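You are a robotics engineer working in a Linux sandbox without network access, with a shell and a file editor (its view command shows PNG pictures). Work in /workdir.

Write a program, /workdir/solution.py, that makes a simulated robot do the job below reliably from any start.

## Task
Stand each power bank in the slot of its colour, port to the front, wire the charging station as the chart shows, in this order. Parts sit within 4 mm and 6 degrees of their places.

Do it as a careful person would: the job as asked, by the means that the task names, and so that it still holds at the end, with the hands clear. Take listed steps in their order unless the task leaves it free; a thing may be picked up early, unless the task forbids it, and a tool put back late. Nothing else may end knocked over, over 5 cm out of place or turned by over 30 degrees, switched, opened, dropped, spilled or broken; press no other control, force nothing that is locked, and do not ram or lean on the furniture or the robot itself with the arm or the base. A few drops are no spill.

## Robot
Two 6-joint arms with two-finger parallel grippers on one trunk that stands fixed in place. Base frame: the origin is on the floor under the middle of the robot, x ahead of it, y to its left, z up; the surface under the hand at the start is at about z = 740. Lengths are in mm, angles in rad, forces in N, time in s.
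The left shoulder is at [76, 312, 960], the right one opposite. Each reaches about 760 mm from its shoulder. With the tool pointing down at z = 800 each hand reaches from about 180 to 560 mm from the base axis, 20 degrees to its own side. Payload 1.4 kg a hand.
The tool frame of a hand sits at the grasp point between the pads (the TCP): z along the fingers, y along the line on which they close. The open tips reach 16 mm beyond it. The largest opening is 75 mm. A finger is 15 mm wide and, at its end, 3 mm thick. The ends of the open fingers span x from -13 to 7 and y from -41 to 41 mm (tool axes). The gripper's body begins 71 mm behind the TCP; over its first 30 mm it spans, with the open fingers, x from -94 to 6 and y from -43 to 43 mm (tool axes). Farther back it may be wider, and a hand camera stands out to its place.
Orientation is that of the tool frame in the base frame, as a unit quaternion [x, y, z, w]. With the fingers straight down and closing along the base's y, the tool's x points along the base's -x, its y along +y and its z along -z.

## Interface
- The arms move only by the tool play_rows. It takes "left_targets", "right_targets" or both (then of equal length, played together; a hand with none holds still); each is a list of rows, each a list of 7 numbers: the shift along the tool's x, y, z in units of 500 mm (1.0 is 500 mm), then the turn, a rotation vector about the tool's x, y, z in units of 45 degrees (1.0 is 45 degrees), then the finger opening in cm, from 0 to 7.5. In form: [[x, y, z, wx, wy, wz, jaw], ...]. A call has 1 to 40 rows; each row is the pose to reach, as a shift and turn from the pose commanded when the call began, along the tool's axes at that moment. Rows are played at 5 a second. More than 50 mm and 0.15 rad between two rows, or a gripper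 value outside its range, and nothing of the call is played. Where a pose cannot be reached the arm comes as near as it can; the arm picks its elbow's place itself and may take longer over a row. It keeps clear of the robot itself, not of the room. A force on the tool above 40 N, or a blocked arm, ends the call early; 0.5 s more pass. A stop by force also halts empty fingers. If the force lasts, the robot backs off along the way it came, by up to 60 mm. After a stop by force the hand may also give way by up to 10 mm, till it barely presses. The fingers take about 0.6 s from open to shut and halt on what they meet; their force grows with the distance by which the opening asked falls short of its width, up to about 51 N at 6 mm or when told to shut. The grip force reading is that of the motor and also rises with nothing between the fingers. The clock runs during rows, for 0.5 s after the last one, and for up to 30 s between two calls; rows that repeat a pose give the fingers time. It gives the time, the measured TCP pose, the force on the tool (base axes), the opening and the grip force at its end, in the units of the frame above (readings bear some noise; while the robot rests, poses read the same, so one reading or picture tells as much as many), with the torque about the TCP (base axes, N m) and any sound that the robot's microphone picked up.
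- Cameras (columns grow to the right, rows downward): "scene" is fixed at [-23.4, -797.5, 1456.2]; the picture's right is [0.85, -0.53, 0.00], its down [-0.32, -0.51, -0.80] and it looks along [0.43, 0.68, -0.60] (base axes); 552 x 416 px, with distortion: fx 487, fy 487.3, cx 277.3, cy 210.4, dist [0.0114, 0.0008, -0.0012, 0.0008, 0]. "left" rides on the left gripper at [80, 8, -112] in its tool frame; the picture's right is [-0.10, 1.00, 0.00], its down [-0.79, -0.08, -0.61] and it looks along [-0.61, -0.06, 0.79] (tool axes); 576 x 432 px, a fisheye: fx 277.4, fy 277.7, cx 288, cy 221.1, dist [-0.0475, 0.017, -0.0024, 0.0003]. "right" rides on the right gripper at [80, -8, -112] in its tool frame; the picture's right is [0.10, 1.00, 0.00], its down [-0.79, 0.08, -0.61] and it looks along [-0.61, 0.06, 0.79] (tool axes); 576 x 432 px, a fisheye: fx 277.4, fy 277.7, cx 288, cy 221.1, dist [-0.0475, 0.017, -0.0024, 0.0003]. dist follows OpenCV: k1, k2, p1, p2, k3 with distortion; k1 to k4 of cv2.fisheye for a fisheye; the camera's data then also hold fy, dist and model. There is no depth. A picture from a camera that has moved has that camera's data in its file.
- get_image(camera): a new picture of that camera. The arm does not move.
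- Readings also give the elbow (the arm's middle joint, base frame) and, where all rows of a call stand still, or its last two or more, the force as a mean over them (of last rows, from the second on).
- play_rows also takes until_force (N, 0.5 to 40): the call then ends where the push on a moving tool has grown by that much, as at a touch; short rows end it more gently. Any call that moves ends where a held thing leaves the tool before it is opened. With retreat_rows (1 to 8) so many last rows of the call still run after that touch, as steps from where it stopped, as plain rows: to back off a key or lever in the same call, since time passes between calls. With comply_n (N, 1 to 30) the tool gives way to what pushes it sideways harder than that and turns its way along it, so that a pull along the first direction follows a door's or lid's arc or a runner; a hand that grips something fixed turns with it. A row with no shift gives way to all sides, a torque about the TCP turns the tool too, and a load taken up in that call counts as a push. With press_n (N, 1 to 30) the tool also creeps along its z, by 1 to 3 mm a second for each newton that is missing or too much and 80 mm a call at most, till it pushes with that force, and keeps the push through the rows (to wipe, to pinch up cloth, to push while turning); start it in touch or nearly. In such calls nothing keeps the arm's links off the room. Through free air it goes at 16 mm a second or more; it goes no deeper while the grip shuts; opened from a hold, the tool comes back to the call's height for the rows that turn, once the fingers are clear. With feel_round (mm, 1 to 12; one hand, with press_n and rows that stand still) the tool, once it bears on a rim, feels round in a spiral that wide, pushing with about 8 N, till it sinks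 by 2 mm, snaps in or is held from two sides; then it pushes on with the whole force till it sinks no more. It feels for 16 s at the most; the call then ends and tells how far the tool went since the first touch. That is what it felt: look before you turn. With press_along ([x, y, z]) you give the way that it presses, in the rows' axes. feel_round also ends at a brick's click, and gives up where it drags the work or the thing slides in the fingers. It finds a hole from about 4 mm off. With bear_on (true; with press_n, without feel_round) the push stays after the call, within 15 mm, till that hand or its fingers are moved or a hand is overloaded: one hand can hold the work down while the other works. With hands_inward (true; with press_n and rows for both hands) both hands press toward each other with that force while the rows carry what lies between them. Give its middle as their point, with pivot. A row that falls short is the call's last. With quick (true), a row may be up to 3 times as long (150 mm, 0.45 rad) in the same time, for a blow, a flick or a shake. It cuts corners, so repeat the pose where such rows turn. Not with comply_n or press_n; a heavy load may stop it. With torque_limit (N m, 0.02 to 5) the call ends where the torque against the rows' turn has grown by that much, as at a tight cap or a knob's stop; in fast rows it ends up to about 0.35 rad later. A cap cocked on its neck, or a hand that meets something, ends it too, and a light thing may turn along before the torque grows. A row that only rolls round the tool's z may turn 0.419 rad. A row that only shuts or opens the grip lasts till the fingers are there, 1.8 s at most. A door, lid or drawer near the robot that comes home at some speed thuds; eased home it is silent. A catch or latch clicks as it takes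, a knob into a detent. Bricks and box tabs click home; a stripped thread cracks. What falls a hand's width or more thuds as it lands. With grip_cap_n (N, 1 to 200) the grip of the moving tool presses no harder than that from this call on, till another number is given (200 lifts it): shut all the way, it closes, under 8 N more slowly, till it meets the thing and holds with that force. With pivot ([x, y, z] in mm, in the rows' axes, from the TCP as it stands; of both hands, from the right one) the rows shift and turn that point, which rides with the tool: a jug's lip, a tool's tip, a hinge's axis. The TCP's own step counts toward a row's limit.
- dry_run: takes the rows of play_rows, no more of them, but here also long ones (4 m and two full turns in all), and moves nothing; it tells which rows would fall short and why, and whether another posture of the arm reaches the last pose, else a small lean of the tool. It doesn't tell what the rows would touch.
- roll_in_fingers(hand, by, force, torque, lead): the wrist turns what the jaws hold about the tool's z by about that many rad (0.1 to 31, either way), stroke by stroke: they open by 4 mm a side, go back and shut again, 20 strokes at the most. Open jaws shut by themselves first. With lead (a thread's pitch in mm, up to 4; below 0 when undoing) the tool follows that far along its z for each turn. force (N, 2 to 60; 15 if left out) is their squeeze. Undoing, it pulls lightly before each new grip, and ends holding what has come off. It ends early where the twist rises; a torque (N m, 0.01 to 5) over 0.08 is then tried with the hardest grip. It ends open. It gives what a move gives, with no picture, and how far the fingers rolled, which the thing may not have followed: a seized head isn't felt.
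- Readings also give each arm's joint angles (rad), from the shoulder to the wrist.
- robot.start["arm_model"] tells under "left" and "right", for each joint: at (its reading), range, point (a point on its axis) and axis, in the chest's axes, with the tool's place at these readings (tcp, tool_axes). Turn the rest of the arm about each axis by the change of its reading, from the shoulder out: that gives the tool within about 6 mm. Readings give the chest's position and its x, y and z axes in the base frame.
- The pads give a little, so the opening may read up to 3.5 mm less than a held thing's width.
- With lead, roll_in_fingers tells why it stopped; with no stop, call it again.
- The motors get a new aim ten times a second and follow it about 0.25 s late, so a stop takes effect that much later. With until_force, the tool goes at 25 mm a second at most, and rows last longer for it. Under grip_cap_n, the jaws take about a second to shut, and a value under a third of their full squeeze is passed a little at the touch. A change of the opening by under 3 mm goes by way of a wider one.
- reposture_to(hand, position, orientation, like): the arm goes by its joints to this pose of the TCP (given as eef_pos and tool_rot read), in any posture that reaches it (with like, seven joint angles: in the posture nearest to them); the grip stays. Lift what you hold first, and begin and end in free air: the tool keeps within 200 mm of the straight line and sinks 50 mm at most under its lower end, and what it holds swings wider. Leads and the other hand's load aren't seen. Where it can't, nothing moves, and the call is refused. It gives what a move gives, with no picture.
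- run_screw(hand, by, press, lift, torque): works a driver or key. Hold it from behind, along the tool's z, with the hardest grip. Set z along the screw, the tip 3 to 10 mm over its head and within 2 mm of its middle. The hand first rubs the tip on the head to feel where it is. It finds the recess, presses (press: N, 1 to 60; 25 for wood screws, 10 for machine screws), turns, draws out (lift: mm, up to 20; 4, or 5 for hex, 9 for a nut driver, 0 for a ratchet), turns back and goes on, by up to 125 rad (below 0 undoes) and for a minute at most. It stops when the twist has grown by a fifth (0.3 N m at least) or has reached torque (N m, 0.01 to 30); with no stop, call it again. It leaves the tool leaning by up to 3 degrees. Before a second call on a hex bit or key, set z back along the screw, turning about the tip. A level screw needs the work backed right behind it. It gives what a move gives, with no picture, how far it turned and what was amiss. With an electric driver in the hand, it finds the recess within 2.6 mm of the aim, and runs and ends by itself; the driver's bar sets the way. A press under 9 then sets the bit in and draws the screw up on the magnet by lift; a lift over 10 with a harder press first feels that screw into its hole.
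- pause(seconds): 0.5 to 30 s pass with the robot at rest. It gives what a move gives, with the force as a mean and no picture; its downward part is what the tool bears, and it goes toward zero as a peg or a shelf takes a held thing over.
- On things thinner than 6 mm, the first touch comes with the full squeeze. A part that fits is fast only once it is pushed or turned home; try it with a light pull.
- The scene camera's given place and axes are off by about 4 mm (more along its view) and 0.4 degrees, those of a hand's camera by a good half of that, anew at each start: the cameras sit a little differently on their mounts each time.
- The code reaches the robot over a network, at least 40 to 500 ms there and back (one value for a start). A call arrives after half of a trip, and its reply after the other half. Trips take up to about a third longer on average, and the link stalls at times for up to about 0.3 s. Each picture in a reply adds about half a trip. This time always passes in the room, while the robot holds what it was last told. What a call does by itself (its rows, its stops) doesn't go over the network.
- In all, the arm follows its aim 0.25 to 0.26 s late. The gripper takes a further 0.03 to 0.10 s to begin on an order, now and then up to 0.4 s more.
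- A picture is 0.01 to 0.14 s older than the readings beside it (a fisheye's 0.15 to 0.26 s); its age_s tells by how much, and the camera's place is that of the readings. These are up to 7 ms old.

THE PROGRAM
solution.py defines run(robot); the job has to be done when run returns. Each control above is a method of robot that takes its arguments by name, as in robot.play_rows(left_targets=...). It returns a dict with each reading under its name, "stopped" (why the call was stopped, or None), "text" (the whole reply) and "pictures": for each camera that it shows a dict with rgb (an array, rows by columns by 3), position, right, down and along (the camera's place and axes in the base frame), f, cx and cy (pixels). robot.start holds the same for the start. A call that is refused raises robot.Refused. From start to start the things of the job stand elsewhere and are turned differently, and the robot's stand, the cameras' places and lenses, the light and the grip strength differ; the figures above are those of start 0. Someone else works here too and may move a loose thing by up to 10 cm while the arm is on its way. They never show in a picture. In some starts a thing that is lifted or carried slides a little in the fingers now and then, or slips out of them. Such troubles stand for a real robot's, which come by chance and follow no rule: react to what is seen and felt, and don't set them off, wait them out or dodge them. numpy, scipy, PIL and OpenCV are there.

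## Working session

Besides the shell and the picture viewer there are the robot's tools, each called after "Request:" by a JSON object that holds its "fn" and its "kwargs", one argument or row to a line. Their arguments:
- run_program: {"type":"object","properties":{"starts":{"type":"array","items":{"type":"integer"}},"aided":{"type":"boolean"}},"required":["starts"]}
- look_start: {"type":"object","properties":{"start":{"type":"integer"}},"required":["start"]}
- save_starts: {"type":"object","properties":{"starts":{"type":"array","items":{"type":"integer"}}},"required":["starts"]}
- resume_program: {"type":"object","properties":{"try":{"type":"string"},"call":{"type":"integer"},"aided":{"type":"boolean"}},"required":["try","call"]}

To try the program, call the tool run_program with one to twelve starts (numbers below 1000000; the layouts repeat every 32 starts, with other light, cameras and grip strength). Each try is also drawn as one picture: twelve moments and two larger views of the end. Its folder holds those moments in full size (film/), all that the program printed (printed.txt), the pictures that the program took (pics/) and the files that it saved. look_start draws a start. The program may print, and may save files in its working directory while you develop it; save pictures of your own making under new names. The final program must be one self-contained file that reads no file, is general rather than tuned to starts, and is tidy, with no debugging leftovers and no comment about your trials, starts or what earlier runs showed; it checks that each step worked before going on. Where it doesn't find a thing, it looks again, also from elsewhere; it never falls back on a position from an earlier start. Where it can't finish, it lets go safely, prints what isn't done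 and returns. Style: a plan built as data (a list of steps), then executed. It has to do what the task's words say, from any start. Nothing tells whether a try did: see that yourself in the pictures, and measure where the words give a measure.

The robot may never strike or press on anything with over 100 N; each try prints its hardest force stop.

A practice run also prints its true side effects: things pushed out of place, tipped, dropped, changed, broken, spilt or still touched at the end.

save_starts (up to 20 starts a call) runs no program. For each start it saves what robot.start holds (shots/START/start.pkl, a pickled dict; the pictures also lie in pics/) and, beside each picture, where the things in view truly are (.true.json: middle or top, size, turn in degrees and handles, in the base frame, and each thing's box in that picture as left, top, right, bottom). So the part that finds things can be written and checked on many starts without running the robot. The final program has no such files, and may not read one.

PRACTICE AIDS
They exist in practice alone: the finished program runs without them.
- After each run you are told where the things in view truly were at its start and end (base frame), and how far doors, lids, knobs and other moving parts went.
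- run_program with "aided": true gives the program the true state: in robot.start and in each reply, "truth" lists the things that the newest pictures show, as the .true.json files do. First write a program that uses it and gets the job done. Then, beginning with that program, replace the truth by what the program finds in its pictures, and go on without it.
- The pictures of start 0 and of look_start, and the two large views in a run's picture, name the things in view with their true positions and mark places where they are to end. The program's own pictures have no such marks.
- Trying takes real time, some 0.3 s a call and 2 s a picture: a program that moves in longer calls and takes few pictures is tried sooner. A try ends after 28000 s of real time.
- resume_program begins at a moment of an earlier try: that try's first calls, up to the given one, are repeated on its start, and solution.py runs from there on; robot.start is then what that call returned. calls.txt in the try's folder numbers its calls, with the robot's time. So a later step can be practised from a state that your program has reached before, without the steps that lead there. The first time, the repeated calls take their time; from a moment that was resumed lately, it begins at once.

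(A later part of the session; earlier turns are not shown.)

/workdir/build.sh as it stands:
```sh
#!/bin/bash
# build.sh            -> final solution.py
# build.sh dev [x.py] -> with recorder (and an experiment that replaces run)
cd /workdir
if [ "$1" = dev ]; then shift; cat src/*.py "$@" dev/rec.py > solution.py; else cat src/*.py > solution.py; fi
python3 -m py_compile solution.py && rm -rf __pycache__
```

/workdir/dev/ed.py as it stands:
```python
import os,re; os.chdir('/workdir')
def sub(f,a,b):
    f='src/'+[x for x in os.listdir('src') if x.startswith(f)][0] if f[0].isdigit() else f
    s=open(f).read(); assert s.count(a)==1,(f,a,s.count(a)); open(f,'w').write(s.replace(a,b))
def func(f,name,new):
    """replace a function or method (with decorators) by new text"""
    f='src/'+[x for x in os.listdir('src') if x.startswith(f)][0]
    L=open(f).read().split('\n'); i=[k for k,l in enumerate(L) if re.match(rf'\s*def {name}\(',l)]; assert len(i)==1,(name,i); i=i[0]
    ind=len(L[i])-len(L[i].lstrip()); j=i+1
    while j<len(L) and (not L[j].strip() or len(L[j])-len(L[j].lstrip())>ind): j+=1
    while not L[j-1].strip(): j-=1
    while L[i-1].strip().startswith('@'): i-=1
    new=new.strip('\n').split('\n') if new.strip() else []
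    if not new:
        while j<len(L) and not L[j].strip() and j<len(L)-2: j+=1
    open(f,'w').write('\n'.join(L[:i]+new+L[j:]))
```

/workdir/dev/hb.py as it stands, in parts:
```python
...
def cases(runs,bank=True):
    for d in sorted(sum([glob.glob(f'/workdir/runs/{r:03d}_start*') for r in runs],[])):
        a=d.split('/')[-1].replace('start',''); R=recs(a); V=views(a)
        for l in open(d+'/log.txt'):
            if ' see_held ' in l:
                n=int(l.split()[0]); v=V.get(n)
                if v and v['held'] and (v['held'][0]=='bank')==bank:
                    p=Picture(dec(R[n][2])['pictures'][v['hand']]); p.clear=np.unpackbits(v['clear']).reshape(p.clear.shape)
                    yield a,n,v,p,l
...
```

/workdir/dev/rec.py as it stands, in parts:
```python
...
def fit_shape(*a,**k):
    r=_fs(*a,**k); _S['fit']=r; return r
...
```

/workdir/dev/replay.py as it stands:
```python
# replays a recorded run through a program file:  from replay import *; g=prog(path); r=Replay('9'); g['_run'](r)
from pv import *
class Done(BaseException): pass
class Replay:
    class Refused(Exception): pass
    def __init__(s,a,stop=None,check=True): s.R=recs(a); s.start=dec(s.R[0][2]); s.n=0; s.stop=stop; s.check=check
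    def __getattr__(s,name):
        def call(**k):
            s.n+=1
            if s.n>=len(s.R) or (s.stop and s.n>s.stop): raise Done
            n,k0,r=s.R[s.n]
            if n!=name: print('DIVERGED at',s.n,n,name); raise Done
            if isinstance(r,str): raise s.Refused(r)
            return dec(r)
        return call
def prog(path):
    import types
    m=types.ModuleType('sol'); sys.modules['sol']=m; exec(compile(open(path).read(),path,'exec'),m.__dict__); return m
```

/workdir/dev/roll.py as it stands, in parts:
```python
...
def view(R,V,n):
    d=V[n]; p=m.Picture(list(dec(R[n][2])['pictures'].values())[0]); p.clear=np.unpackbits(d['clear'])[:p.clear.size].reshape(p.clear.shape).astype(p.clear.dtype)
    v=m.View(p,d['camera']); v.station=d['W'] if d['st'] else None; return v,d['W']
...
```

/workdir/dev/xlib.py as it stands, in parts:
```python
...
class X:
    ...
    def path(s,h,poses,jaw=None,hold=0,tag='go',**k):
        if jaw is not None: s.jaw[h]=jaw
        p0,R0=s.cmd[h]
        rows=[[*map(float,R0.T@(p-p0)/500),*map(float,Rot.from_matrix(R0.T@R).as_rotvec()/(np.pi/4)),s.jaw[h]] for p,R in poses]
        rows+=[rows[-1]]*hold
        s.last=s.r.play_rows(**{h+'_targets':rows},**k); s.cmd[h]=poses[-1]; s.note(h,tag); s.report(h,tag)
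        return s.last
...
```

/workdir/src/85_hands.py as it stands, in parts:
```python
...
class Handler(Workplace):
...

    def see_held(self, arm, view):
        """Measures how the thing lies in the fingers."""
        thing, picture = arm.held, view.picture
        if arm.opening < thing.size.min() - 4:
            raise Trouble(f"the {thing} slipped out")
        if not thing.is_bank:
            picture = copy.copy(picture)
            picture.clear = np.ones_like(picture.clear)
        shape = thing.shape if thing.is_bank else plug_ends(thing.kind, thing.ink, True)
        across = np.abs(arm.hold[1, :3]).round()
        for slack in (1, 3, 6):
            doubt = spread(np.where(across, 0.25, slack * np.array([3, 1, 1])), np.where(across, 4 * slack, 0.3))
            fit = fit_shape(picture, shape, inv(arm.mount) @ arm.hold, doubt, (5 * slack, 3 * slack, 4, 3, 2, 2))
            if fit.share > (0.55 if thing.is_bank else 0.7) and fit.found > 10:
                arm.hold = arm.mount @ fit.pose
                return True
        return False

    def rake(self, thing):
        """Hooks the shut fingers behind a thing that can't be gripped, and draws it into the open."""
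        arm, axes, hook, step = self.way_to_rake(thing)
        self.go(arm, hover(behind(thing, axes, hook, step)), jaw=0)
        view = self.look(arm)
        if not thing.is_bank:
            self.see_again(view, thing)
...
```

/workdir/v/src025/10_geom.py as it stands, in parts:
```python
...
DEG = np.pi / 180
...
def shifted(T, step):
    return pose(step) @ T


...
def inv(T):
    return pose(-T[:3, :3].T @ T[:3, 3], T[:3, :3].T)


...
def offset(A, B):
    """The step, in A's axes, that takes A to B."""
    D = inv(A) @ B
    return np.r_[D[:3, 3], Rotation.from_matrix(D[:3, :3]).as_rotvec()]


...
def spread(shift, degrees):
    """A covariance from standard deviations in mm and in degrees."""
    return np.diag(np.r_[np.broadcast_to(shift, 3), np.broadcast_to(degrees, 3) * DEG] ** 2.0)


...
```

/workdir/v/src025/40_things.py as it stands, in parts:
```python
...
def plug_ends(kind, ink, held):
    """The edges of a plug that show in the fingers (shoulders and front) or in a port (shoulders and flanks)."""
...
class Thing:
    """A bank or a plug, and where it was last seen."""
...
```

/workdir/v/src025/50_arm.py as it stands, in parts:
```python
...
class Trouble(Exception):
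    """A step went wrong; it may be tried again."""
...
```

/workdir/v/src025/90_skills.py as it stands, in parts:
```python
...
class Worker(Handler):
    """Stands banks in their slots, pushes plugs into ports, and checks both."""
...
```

```bash
cd /workdir/dev && cat > hp.py <<'E'
from hb import *
for a,n,v,p,l in cases([22,23,25],False):
    kind,ink,_=v['held']; shape=plug_ends(kind,ink,True); mount=inv(v['tool'])@v['camera']; hold=v['hold']; across=np.abs(hold[1,:3]).round(); res=[]; p.clear[:]=1
    for slack,down in ((1,0),(3,0),(6,0),(3,6),(3,12)):
        doubt = spread(np.where(across, 0.25, slack * np.array([3, 1, 1])), np.where(across, 4 * slack, 0.3))
        fit=fit_shape(p,shape,inv(mount)@shifted(hold,[0,0,down]),doubt,(5*slack,3*slack,4,3,2,2))
        o=offset(hold,mount@fit.pose); res.append((fit.share,fit.found,o[0],o[2],o[4]/DEG))
    if res[0][0]<0.85 or abs(res[0][4])>6: print('\n',a,n,kind,ink,' | '.join('%.2f/%2d %4.1f %4.1f %5.1f'%r for r in res),end='')
    else: print(end='.')
E
python3 hp.py
```

```text
....................
 022_37 373 small yellow 0.44/ 6  2.2  0.6  -1.0 | 0.37/ 5  2.4  0.7  -1.0 | 0.38/ 6 -1.1  0.3 -11.3 | 0.19/ 2  4.6 -4.8   0.7 | 0.34/ 5  3.0 -10.7  -3.1.
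 022_37 436 round dark 0.91/14  0.9  0.7  -7.3 | 0.92/14  0.8  0.8  -8.3 | 0.91/14  0.8  0.8  -8.2 | 0.81/12  7.9 -2.4 -12.4 | 0.25/ 3 14.8 -8.8   5.7
 022_37 495 large yellow 0.74/11  0.2  0.3  -4.4 | 0.75/11  0.1  0.3  -5.1 | 0.75/11  0.1  0.3  -5.1 | 0.75/11  7.4 -3.2  -8.6 | 0.53/ 8  9.4 -9.6   2.4.........
 022_4 309 round dark 0.50/ 7  2.8  1.2  -3.0 | 1.00/15  5.2  1.9   3.2 | 1.00/15  5.2  1.9   3.2 | 0.99/15 13.9 -0.8   0.3 | 0.62/ 9 14.0 -6.8  -1.8................
 022_55 169 large blue 0.00/ 0 -0.0  0.0   0.0 | 0.97/15  7.2  1.8   0.1 | 0.97/15  7.2  1.8   0.1 | 0.96/15 14.9 -1.6  -2.9 | 0.00/ 0  8.5 -9.4  -1.1..
 022_55 233 small yellow 0.34/ 5  2.1  0.3   1.2 | 0.53/ 8  2.9  1.1  -5.3 | 0.52/ 8  2.9  1.1  -5.8 | 0.37/ 5  9.6 -3.9  -0.4 | 0.10/ 1  0.9 -11.4   2.8
 022_55 250 small yellow 0.46/ 7  1.6  0.4  -1.3 | 0.58/ 9  1.9  0.7  -4.6 | 0.56/ 8  1.9  0.8  -5.0 | 0.58/ 9  8.8 -3.1  -8.2 | 0.06/ 0  3.6 -11.0   1.2
 022_55 267 small yellow 0.25/ 3  0.5  0.1   0.2 | 0.69/10 -1.3 -0.8  11.1 | 0.62/ 9 -5.7 -1.1  -2.5 | 0.68/10  1.3 -5.3  -7.1 | 0.68/10  7.8 -9.2 -11.3
 022_55 310 small yellow 0.23/ 3 -0.1 -0.0   0.1 | 0.23/ 3 -0.1 -0.0   0.1 | 0.36/ 5  1.1  1.1 -11.3 | 0.30/ 4  7.3 -4.2   0.8 | 0.00/ 0  5.8 -10.2   0.5
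 022_55 363 small yellow 0.31/ 4 -1.3 -0.3   1.0 | 0.37/ 5 -3.4 -0.6  -5.2 | 0.37/ 5 -3.4 -0.6  -5.4 | 0.31/ 4  6.3 -4.2  -2.1 | 0.00/ 0  2.7 -10.9   2.8
 022_55 380 small yellow 0.25/ 4 -1.0 -0.3   0.8 | 0.37/ 5 -2.7 -0.5  -3.9 | 0.37/ 5 -2.8 -0.5  -4.0 | 0.25/ 3  4.7 -4.2  -7.4 | 0.15/ 2 -0.1 -11.6  -9.4...............
 023_19 142 small green 0.00/ 0 -0.0 -0.0  -0.0 | 0.69/10 -1.3  0.1  15.0 | 0.49/ 7  4.5  1.7   6.2 | 0.81/12  3.0 -1.3  15.5 | 0.31/ 4 11.9 -7.4  -3.6...................
 023_4 87 large red 0.00/ 0 -0.0  0.0   0.0 | 1.00/15  6.5  1.6  -0.2 | 1.00/15  6.5  1.6  -0.1 | 1.00/15 14.2 -1.9  -3.2 | 0.41/ 6  7.0 -10.0  -0.3...........
 023_51 148 small green 0.48/ 7  2.7  1.0   3.5 | 0.49/ 7  2.8  1.1   3.6 | 0.92/14  2.3  7.2 -41.6 | 0.50/ 7  8.5 -1.9   9.8 | 0.18/ 2  2.1 -10.7  -3.1........
 023_55 205 large blue 0.50/ 7  1.0  0.3  -0.8 | 1.00/15  5.2  0.7  10.3 | 1.00/15  5.3  0.7  10.4 | 0.99/15 13.6 -3.1   8.2 | 0.92/14 22.0 -6.9   6.0...
 023_55 287 round dark 0.83/13  4.6  1.2   3.0 | 1.00/15  4.8  1.5   4.7 | 1.00/15  4.9  1.5   4.8 | 0.99/15  8.2 -2.5  18.7 | 0.50/ 7 11.3 -7.8  -3.0.....
 023_7 166 large blue 0.00/ 0  0.0  0.0  -0.0 | 1.00/15  5.7  1.6  -0.5 | 1.00/15  5.7  1.6  -0.5 | 0.99/15 13.7 -1.8  -3.6 | 0.24/ 3  7.1 -9.9  -0.4.........................................
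 025_206 221 small yellow 0.49/ 7 -1.4 -0.3  -0.8 | 0.99/15  0.2  1.1 -17.0 | 0.99/15  0.2  1.2 -17.4 | 0.98/15  6.8 -1.9 -21.1 | 0.43/ 6 12.8 -9.0   4.2..................
 025_274 218 large blue 0.50/ 7 -0.1 -0.1   0.2 | 1.00/15  2.6  0.7   7.9 | 1.00/15  2.6  0.7   7.9 | 0.94/14 11.0 -1.9   5.9 | 0.87/13 19.9 -4.6   3.9.......................
 025_341 280 round dark 0.83/13  1.2  0.2   0.3 | 0.83/13  1.2  0.2   0.4 | 0.83/13  1.2  0.2   0.3 | 0.74/11  8.3 -3.6  -4.3 | 0.54/ 8 15.4 -7.4  -7.0.....
 025_374 224 large blue 0.00/ 0 -0.0  0.0   0.0 | 1.00/15  7.5  2.4   1.3 | 1.00/15  7.5  2.4   1.4 | 1.00/15 16.0 -0.4  -1.4 | 0.15/ 2 11.6 -7.8  -3.2....................
 025_441 210 small blue 0.00/ 0  0.0  0.0  -0.0 | 1.00/15  6.1  2.3  -1.6 | 1.00/15  6.1  2.3  -1.6 | 0.98/15 14.6 -0.4  -4.4 | 0.00/ 0  7.8 -9.1   0.0..
 025_441 297 round dark 0.00/ 0  0.0  0.0   0.0 | 0.96/15  6.7  2.1  -2.9 | 0.96/15  6.7  2.1  -2.9 | 0.82/13 14.5 -1.2  -5.9 | 0.37/ 5  6.1 -10.2   0.4.....
 025_474 186 large blue 0.00/ 0 -0.0  0.0  -0.0 | 1.00/15  6.5  1.7   0.1 | 1.00/15  6.5  1.7   0.1 | 0.99/15 14.4 -1.8  -3.0 | 0.19/ 2  7.2 -9.9  -0.4..
 025_474 242 small yellow 0.74/11  1.8  0.5  -0.2 | 0.74/11  1.9  0.5  -0.5 | 0.62/ 9  2.6  1.3  -8.0 | 0.72/11  9.7 -3.1  -3.7 | 0.00/ 0  4.7 -10.5   1.3..
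```

```bash
cd /workdir && python3 - <<'E'
import sys,re
sys.path.insert(0,'/workdir/dev')
from ed import *
func('85','see_held','''    def see_held(self, arm, view):
        """Measures how the thing lies in the fingers; it may have slid or turned between the pads."""
        thing, picture, across = arm.held, copy.copy(view.picture), np.abs(arm.hold[1, :3]).round()
        if arm.opening < thing.size.min() - 4:
            raise Trouble(f"the {thing} slipped out")

        def fitted(shape, slack, sunk=0):
            doubt = spread(np.where(across, 0.25, slack * np.array([3, 1, 1])), np.where(across, 4 * slack, 0.3))
            fit = fit_shape(picture, shape, inv(arm.mount) @ shifted(arm.hold, (0, 0, sunk)), doubt,
                            (5 * slack, 3 * slack, 4, 3, 2, 2))
            return fit.share * (fit.found > 10), arm.mount @ fit.pose

        if thing.is_bank:
            fits = sorted((fitted(thing.shape, *start) for start in ((1, 0), (3, 0), (3, 10), (3, 20))),
                          key=lambda fit: np.linalg.norm(offset(arm.hold, fit[1]) * np.repeat([0.01, 0.5], 3)) - fit[0])
        else:
            picture.clear = np.ones_like(picture.clear)
            fits = (fitted(plug_ends(thing.kind, thing.ink, True), slack) for slack in (1, 3, 6))
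        for share, hold in fits:
            if share > (0.55 if thing.is_bank else 0.7):
                arm.hold = hold
                return True
        return False
''')
E
./build.sh dev; cd dev; cat > hb2.py <<'E'
from hb import *
import types
for a,n,v,p,l in cases([19,20,21,22,23,25]):
    arm=types.SimpleNamespace(held=Thing('bank',v['held'][1]),hold=v['hold'],mount=inv(v['tool'])@v['camera'],opening=21.6)
    r=Worker.see_held(None,arm,types.SimpleNamespace(picture=p)); o=offset(v['hold'],arm.hold)
    if not r or np.abs(o[:3]).max()>4 or abs(o[4])>3*DEG: print(a,n,r,'%5.1f %5.1f %5.1f'%(o[0],o[2],o[4]/DEG))
E
python3 hb2.py; cd ..; for s in 274 408; do grep -B6 -A32 "left the tool" runs/025_start$s/log.txt | tail -n +2 | cut -c1-170; echo; done
```

```text
019_33 89 True  -1.1   0.2  -3.1
019_36 127 True   0.2   0.1   0.1
019_39 57 False   0.0   0.0   0.0
019_39 134 True   4.9  -0.0  -0.0
019_39 149 False   0.0   0.0   0.0
019_39 187 True   1.6   1.1   4.0
019_42 107 True   3.3  -0.1  -0.0
020_51 47 True  -4.4   3.9  -0.2
020_51 68 False   0.0   0.0   0.0
020_55 26 False   0.0   0.0   0.0
021_10 99 True   7.7   0.0   0.0
021_3 52 True   0.5  -3.6  -3.5
021_5 178 True  -4.3   0.0  -0.0
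021_6 149 True   0.7   0.0  -0.0
021_9 39 True  -7.6 -15.6  18.8
021_9 177 True  -1.1  -0.0   0.0
022_36 62 True  -2.6  -4.1   2.4
022_37 82 True   0.2  -5.5   0.4
022_51 26 True   2.2 -13.5  -2.5
022_51 39 True  -0.2 -11.9  -1.9
022_51 52 False   0.0   0.0   0.0
022_51 92 False   0.0   0.0   0.0
022_55 26 False   0.0   0.0   0.0
023_19 68 True  -3.2  -6.0  -7.4
023_4 66 True  -1.4  -4.9   1.0
023_51 47 True  -4.1   3.2  -0.8
023_51 70 True  -1.7  -0.8  -3.5
023_7 47 True  -4.1   3.3  -0.3
025_140 51 True  -4.3   3.4  -0.9
025_171 62 True   0.7 -14.6  -0.4
025_171 67 True  -3.0 -14.1   6.6
025_171 72 True  -1.8 -15.3   4.6
025_171 77 True  -1.7 -14.0   5.7
025_171 82 True  -2.1 -13.2   7.2
025_171 87 True  -0.9 -16.1   4.1
025_308 68 True  -1.8   0.3  -3.8
025_374 47 True  -2.8 -13.6   1.1
025_374 57 True  -1.8 -17.6   6.8
025_374 62 True  -2.1 -17.6   7.3
025_374 67 True  -2.3 -17.7   7.3
025_374 72 True  -2.0 -18.5   6.9
025_374 79 True  -1.1 -19.4   6.2
  19    50 see_again True [ 40.3 322.4  28.1] h8.4 p-0.0 r0.0 fit 0.93/75 st True | true power [548.0, 332.0, 768.0] h8 tilt0 z[740.0, 796.0]
  19    50 close_on left blue bank [553.5 323.7 776. ] yaw7 lean-15 roll0 open 46 cost 0.0
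  20    54   stroke miss [-0.8 -0.1  0.7] F [-0.3, -1.6, 1.4]
  21    55   shut 21.7
  22    56 holding 21.7 hold [-1.2  0.  -7.9] h-0.0 p14.9 r-0.0
  23    59 STOPPED stopped in row 9 (left hand): the held thing left the tool; the commanded pose is now the measured one
  25    60 TROUBLE in move : stopped in row 9 (left hand): the held thing left the tool; the commanded pose is now the measured one
  25    60 recover
  26    62   shut 0.0
  26    62 lose blue bank [ 17. 213.]
  27    63 === stand blue bank
  27    63 look [ 17. 213.] NO VIEW st True
  27    63 look [ 17. 213.] NO VIEW st True
  29    67 look [-119.  240.] left st True
  31    73 look [ 54. 320.] left st True
  31    73 found blue bank [ 53.9 319.   27.8] h-4.3 p0.0 r0.0 234 turn 4 | true power [562.0, 329.0, 768.0] h-4 tilt0 z[740.0, 796.0]
  33    78 look [ 54. 319.] left st True
  33    78 look_for_port True [ 54.  319.4  27.8] h-4.3 p-0.0 r0.0 | true power [562.0, 329.0, 768.0] h-4 tilt0 z[740.0, 796.0]
  35    83 see_again True [ 55.2 318.6  27.4] h-4.4 p-0.0 r0.0 fit 0.92/73 st True | true power [562.0, 329.0, 768.0] h-4 tilt0 z[740.0, 796.0]
  35    83 close_on left blue bank [567.1 319.6 775.4] yaw-5 lean-15 roll0 open 46 cost 0.0
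  36    86   stroke miss [-1.5  0.5 -0.6] F [0.2, 0.5, 2.1]
  37    88   shut 21.7
  38    89 holding 21.7 hold [-0.4  0.  -7.1] h-0.0 p15.0 r-0.0
  40    93 see_held True fit 0.71/34 change [ 0.  -0.1  0.4  0.  -0.4  0.2] open 21.7 st True
  43   100   stroke miss [-1.5 -0.4 -9.9] F [2.2, -0.5, 0.1]
  45   104 release blue bank [ 51.8 151.9  37.3] h-0.2 p-5.0 r-0.0
  50   113 see_port blue bank True [ 0.86  0.56 -1.6 ] st True | true power [559.0, 163.0, 774.0] h0 tilt0 z[746.0, 802.0]
  50   113 === stand red bank
  52   118 look [  7. 385.] left st True
  52   118 found red bank [  7.3 385.1  27.9] h-1.7 p-0.0 r0.0 235 turn 2 | true power [515.0, 395.0, 768.0] h-2 tilt0 z[740.0, 796.0]
  54   123 look [  7. 385.] left st True
  54   123 look_for_port True [  5.7 385.   28.1] h-1.8 p-0.0 r0.0 | true power [515.0, 395.0, 768.0] h-2 tilt0 z[740.0, 796.0]
  56   127 see_again True [  5.6 385.4  28.2] h-2.0 p-0.0 r0.0 fit 0.92/73 st True | true power [515.0, 395.0, 768.0] h-2 tilt0 z[740.0, 796.0]
  56   127 close_on left red bank [517.4 388.  775.9] yaw-3 lean-15 roll0 open 46 cost 0.0
  57   130   stroke miss [1.4 0.3 0.9] F [0.3, 0.6, 1.6]
  58   132   shut 21.7
  59   133 holding 21.7 hold [-3.9  0.  -8. ] h-0.0 p15.2 r0.0
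  61   136 see_held True fit 0.85/43 change [-0.   0.   0.4  0.  -0.9  0.3] open 21.7 st True
  64   142   stroke miss [ 1.1  0.1 -9.7] F [-0.2, 0.3, 0.3]

  67   139 see_again True [ 16.3 454.6  26.2] h19.7 p-0.0 r-0.0 fit 0.91/73 st True | true power [522.0, 413.0, 768.0] h19 tilt0 z[740.0, 796.0]
  67   139 close_on left green bank [500.9 439.9 775.3] yaw22 lean-15 roll-0 open 46 cost 0.0
  68   142   stroke miss [-1.3 -0.2 -0.4] F [0.1, -0.3, 2.5]
  69   143   shut 21.6
  70   145 holding 21.6 hold [-0.5  0.  -7.1] h-0.0 p14.9 r-0.0
  71   150 STOPPED stopped in row 20 (left hand): the held thing left the tool; the commanded pose is now the measured one
  73   151 TROUBLE in move : stopped in row 20 (left hand): the held thing left the tool; the commanded pose is now the measured one
  73   151 recover
  74   152   shut 0.0
  74   152 lose green bank [ -9. 193.]
  75   154 === stand green bank
  77   156 look [ -9. 193.] left st True
  79   160 look [-53. 227.] left st True
  79   160 found green bank [-52.  225.8  18.3] h3.0 p-12.1 r-94.4 229 turn -3 | true power [457.0, 186.0, 759.0] h-90 tilt90 z[740.0, 778.0]
  81   166 see_again True [-50.8 226.1  18. ] h2.9 p-10.4 r-90.7 fit 0.85/68 st True | true power [457.0, 186.0, 759.0] h-90 tilt90 z[740.0, 778.0]
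  81   166 close_on left green bank [444.6 208.7 752.3] yaw5 lean-47 roll-1 open 72 cost 2.0
  82   169   stroke miss [ 0.9 -0.3 -0.3] F [-2.5, 0.4, 2.5]
  83   171   shut 55.7
  84   172 holding 55.7 hold [3.7 0.  6.6] h0.0 p37.1 r-90.0
  84   172 rest green bank [-82. 118.  50.] h-145.4 p90.0 r91.1 [423.1 103.4 790.2] yaw-148 lean53 roll-0
  87   183 see_held True fit 0.62/32 change [-1.4 -1.8  0.   0.1  0.1  0.8] open 55.7 st True
  88   185 release green bank [-81.9 118.   52.2] h69.6 p89.1 r129.8
  93   197 look [-82. 118.] left st True
  95   201 look [-80. 117.] left st True
  95   201 found green bank [-82.1 116.1  48.1] h91.0 p90.0 r-26.3 228 turn -91 | true power [427.0, 77.0, 790.0] h-61 tilt90 z[740.0, 840.0]
  98   212 see_again True [-83.7 116.1  49.2] h73.0 p90.0 r-44.5 fit 0.95/76 st True | true power [427.0, 77.0, 790.0] h-61 tilt90 z[740.0, 840.0]
  98   212 close_on right green bank [414.1  93.5 805.1] yaw121 lean-43 roll0 open 46 cost 0.0
  99   215   stroke miss [0.2 0.5 0.9] F [0.1, -0.9, 1.8]
 100   217   shut 21.6
 101   218 holding 21.6 hold [-9.7  0.  -9.6] h-180.0 p46.7 r-0.0
 101   218 rest green bank [-82. -14.  28.] h-30.0 p0.0 r0.0 [408.2 -30.1 769.4] yaw152 lean47 roll-0
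 103   225 see_held True fit 0.87/45 change [-3.  -0.1  0.4  0.1  1.  -0.1] open 21.6 st True
 104   227 release green bank [-84.2 -14.   27.4] h-30.5 p-0.1 r0.4
 109   240 look [-84. -14.] right st True
 109   240 found green bank [-84.5 -12.8  26. ] h-30.3 p-0.0 r0.0 233 turn 30 | true power [424.0, -53.0, 768.0] h-30 tilt0 z[740.0, 796.0]
 112   250 see_again True [-84.4 -13.   26.6] h-30.7 p-0.0 r0.0 fit 0.91/73 st True | true power [424.0, -53.0, 768.0] h-30 tilt0 z[740.0, 796.0]
 112   250 close_on left green bank [420.4 -34.5 776.4] yaw-28 lean-15 roll0 open 46 cost 0.0
 113   254   stroke miss [ 0.3 -0.1 -0.3] F [0.2, 0.1, 1.7]
 114   255   shut 21.6
```

```bash
cd /workdir && python3 - <<'E'
import sys,re
sys.path.insert(0,'/workdir/dev')
from ed import *
sub('85','''            fits = sorted((fitted(thing.shape, *start) for start in ((1, 0), (3, 0), (3, 10), (3, 20))),
                          key=lambda fit: np.linalg.norm(offset(arm.hold, fit[1]) * np.repeat([0.01, 0.5], 3)) - fit[0])
''','''            fits = [max((fitted(thing.shape, *start) for start in ((1, 0), (3, 0), (3, 10), (3, 20))),
                        key=lambda fit: fit[0] - np.linalg.norm(offset(arm.hold, fit[1]) * np.repeat([0.01, 0.5], 3)))]
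''')
E
./build.sh dev; (cd dev; python3 hb2.py | tr '\n' ';'); echo; cat dev/x21.py; for s in 274 408; do echo; grep -A40 -E "=== connect (blue large|yellow large)" runs/025_start$s/log.txt | grep -B14 -A8 -E "out of the|NO GRIP" | cut -c1-170 | head -50; done
```

```text
019_33 89 True  -1.1   0.2  -3.1;019_36 127 True   0.2   0.1   0.1;019_39 57 False   0.0   0.0   0.0;019_39 134 True   4.9  -0.0  -0.0;019_39 149 False   0.0   0.0   0.0;019_39 187 True   1.6   1.1   4.0;019_42 107 True   3.3  -0.1  -0.0;020_51 47 True  -4.4   3.9  -0.2;020_51 68 False   0.0   0.0   0.0;020_55 26 False   0.0   0.0   0.0;021_10 99 True   7.7   0.0   0.0;021_3 52 True   0.5  -3.6  -3.5;021_5 178 True  -4.3   0.0  -0.0;021_6 149 True   0.7   0.0  -0.0;021_9 39 False   0.0   0.0   0.0;021_9 177 True  -1.1  -0.0   0.0;022_36 62 True  -2.6  -4.1   2.4;022_37 82 True   0.2  -5.5   0.4;022_51 26 True   2.2 -13.5  -2.5;022_51 39 True  -0.2 -11.9  -1.9;022_51 52 False   0.0   0.0   0.0;022_51 92 False   0.0   0.0   0.0;022_55 26 False   0.0   0.0   0.0;023_19 68 True  -3.2  -6.0  -7.4;023_4 66 True  -1.4  -4.9   1.0;023_51 47 True  -4.1   3.2  -0.8;023_51 70 True  -1.7  -0.8  -3.5;023_7 47 True  -4.1   3.3  -0.3;025_140 51 True  -4.3   3.4  -0.9;025_171 62 True   0.7 -14.6  -0.4;025_171 67 True  -3.0 -14.1   6.6;025_171 72 True  -1.8 -15.3   4.6;025_171 77 True  -1.7 -14.0   5.7;025_171 82 True  -2.1 -13.2   7.2;025_171 87 True  -0.9 -16.1   4.1;025_308 68 True  -1.8   0.3  -3.8;025_374 47 True  -2.8 -13.6   1.1;025_374 57 True  -1.8 -17.6   6.8;025_374 62 True  -2.1 -17.6   7.3;025_374 67 True  -2.3 -17.7   7.3;025_374 72 True  -2.0 -18.5   6.9;025_374 79 True  -1.1 -19.4   6.2;

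# experiment: let each bank go near the rack, then stand it
def run(robot):
    w=Worker(robot); carry_out(w,Survey())
    rng=np.random.default_rng(int(abs(robot.start['left_eef_pos'][0])*10))
    for ink in ('blue','red','green'):
        b=w.banks[ink]
        try:
            arm=w.fetch([b])
            for k in range(2000):
                d=(rng.uniform(-85,10),rng.uniform(-35,35),rng.uniform(30,75)); yaw=rng.uniform(-35,35)
                T=w.slot(b)@pose(d,rz(yaw*DEG))@inv(arm.hold)
                if arm.joints_for(T,2*DEG) is not None and 9<w.room().clearance(T,w.balls(arm,45))and w.room().clearance(T,w.balls(arm))<22: break
            w.go(arm,T); log('DROP',ink,np.round(d),round(yaw))
            arm.grip(45,2); w.recover() if False else None
            w.lose(b,arm.tool[:3,3]); arm.held=None; b.port_seen=False
        except Trouble as e: print(e); w.recover()
        ok=carry_out(w,Stand(ink)); print(ink,ok)
        if not ok: break
    w.park()

 173   391 === connect blue large plug hub 3
 175   396 look [175. 259.] left st True
 175   396 found blue small plug [174.7 259.9   4.5] h-101.8 p0.0 r-0.0 286 turn 102 | true small [684.0, 272.0, 744.0] h-100 tilt90 z[740.0, 749.0]
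 175   396 found blue large plug [139.1 267.2   5.3] h-94.4 p-2.1 r-51.1 263 turn 94 | true large [644.0, 277.0, 744.0] h-100 tilt90 z[740.0, 749.0]
 175   396 rake blue large plug left [  9.2  -0.5 -13.1] yaw-3 lean-35 roll0 hook 65 step [-126.   60.    0.]
 177   400 see_again True [172.  261.    4.5] h-98.6 p-0.0 r-0.0 fit 0.29/20 st False | true small [684.0, 272.0, 744.0] h-100 tilt90 z[740.0, 749.0]
 177   400 lose blue large plug [ 96. 296.]
 177   400 TROUBLE in stroke : out of the left arm's reach
 177   400 recover
 177   400 === connect blue large plug hub 3
 179   404 look [ 95. 296.] left st True
 181   406 look [ 95. 296.] left st True
 183   409 look [175. 260.] left st True
 185   413 look [ 50. 420.] left st True
 187   417 look [135. 267.] left st True
 187   417 found blue small plug [173.9 260.    4.6] h-97.8 p0.0 r-0.0 265 turn 98 | true small [684.0, 272.0, 744.0] h-100 tilt90 z[740.0, 749.0]

 241   552   stroke miss [0.5 1.  1.5] F [-8.4, -8.5, 0.9]
 241   552   TOUCH small blue bank [ 0.5  1.3 -0.3] -0.3
 242   554 HEARD snap
 242   554   AFTER True [ 5.44  0.16 -0.24]
 242   554 release blue small plug [-12.9 152.9  33.8] h0.1 p-0.4 r0.1
 245   559 === connect yellow large plug hub DOCK
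 247   565 look [ -50. -347.] right st True
 247   565 found yellow small plug [ -73.7 -354.4    3.1] h98.8 p0.0 r-0.0 227 turn -99 | true large [459.0, -389.0, 744.0] h104 tilt90 z[740.0, 749.0]
 247   565 found yellow large plug [ -48.6 -349.1    3.1] h103.9 p0.0 r-0.0 238 turn -104 | true large [459.0, -389.0, 744.0] h104 tilt90 z[740.0, 749.0]
 249   572 see_again True [ -53.4 -346.7    2.3] h104.0 p-0.0 r-0.0 fit 0.97/58 st False | true large [459.0, -389.0, 744.0] h104 tilt90 z[740.0, 749.0]
 249   572 close_on right yellow large plug [ 463.  -370.3  742. ] yaw91 lean-28 roll-0 open 28 cost 3.2
 250   575   stroke miss [ 4.  -0.3  4.1] F [0.8, -2.4, 7.5]
 251   579   stroke miss [ 2.  -4.1 12.6] F [0.6, -3.1, 10.2]
 252   583   stroke miss [ 1.6 -4.7 12.3] F [1.0, -3.2, 10.3]
 253   585 NO GRIP
 255   589 look [ -54. -347.] right st True
 255   589 found yellow small plug [ -73.  -351.5    3.1] h100.0 p-0.0 r-0.0 220 turn -100 | true small [435.0, -394.0, 744.0] h99 tilt90 z[740.0, 749.0]
 255   589 found yellow large plug [ -48.6 -348.6    3.1] h104.4 p-0.0 r-0.0 231 turn -104 | true large [459.0, -389.0, 744.0] h104 tilt90 z[740.0, 749.0]
 257   596 see_again True [ -53.7 -346.8    4.3] h104.0 p-0.0 r-0.0 fit 0.99/57 st False | true large [459.0, -389.0, 744.0] h104 tilt90 z[740.0, 749.0]
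 257   596 close_on right yellow large plug [ 463.  -370.4  746.3] yaw91 lean-31 roll7 open 28 cost 4.8
 258   599   stroke miss [ 2.3 -2.7  7.6] F [4.9, -4.8, 9.8]
 259   603   stroke miss [ 2.9 -3.3  8. ] F [4.4, -4.2, 9.9]
 260   607   stroke miss [ 2.8 -3.   7.8] F [4.5, -4.0, 10.8]
 261   610 NO GRIP
 263   615 look [ -54. -347.] right st True
 263   615 found yellow small plug [ -73.5 -352.5    3.1] h99.5 p0.0 r-0.0 227 turn -100 | true small [435.0, -392.0, 744.0] h98 tilt90 z[740.0, 749.0]
 263   615 found yellow large plug [ -48.4 -351.     3.1] h104.6 p0.0 r-0.0 238 turn -105 | true large [459.0, -389.0, 744.0] h104 tilt90 z[740.0, 749.0]
 263   615 rake yellow large plug right [  5.4  -1.  -15. ] yaw-10 lean-20 roll0 hook 90 step [-59. -18.   0.]
 265   619 see_again True [ -48.4 -348.6    3.4] h104.6 p0.0 r-0.0 fit 0.96/62 st True | true large [459.0, -389.0, 744.0] h104 tilt90 z[740.0, 749.0]
 265   619 lose yellow large plug [ -84. -358.]
 266   623   stroke miss [-0.1  0.2  5.1] F [-6.6, 2.4, 4.2]
 267   625   rub miss [12.4  3.5  5.4] F [6.3, -1.3, 0.0]
```

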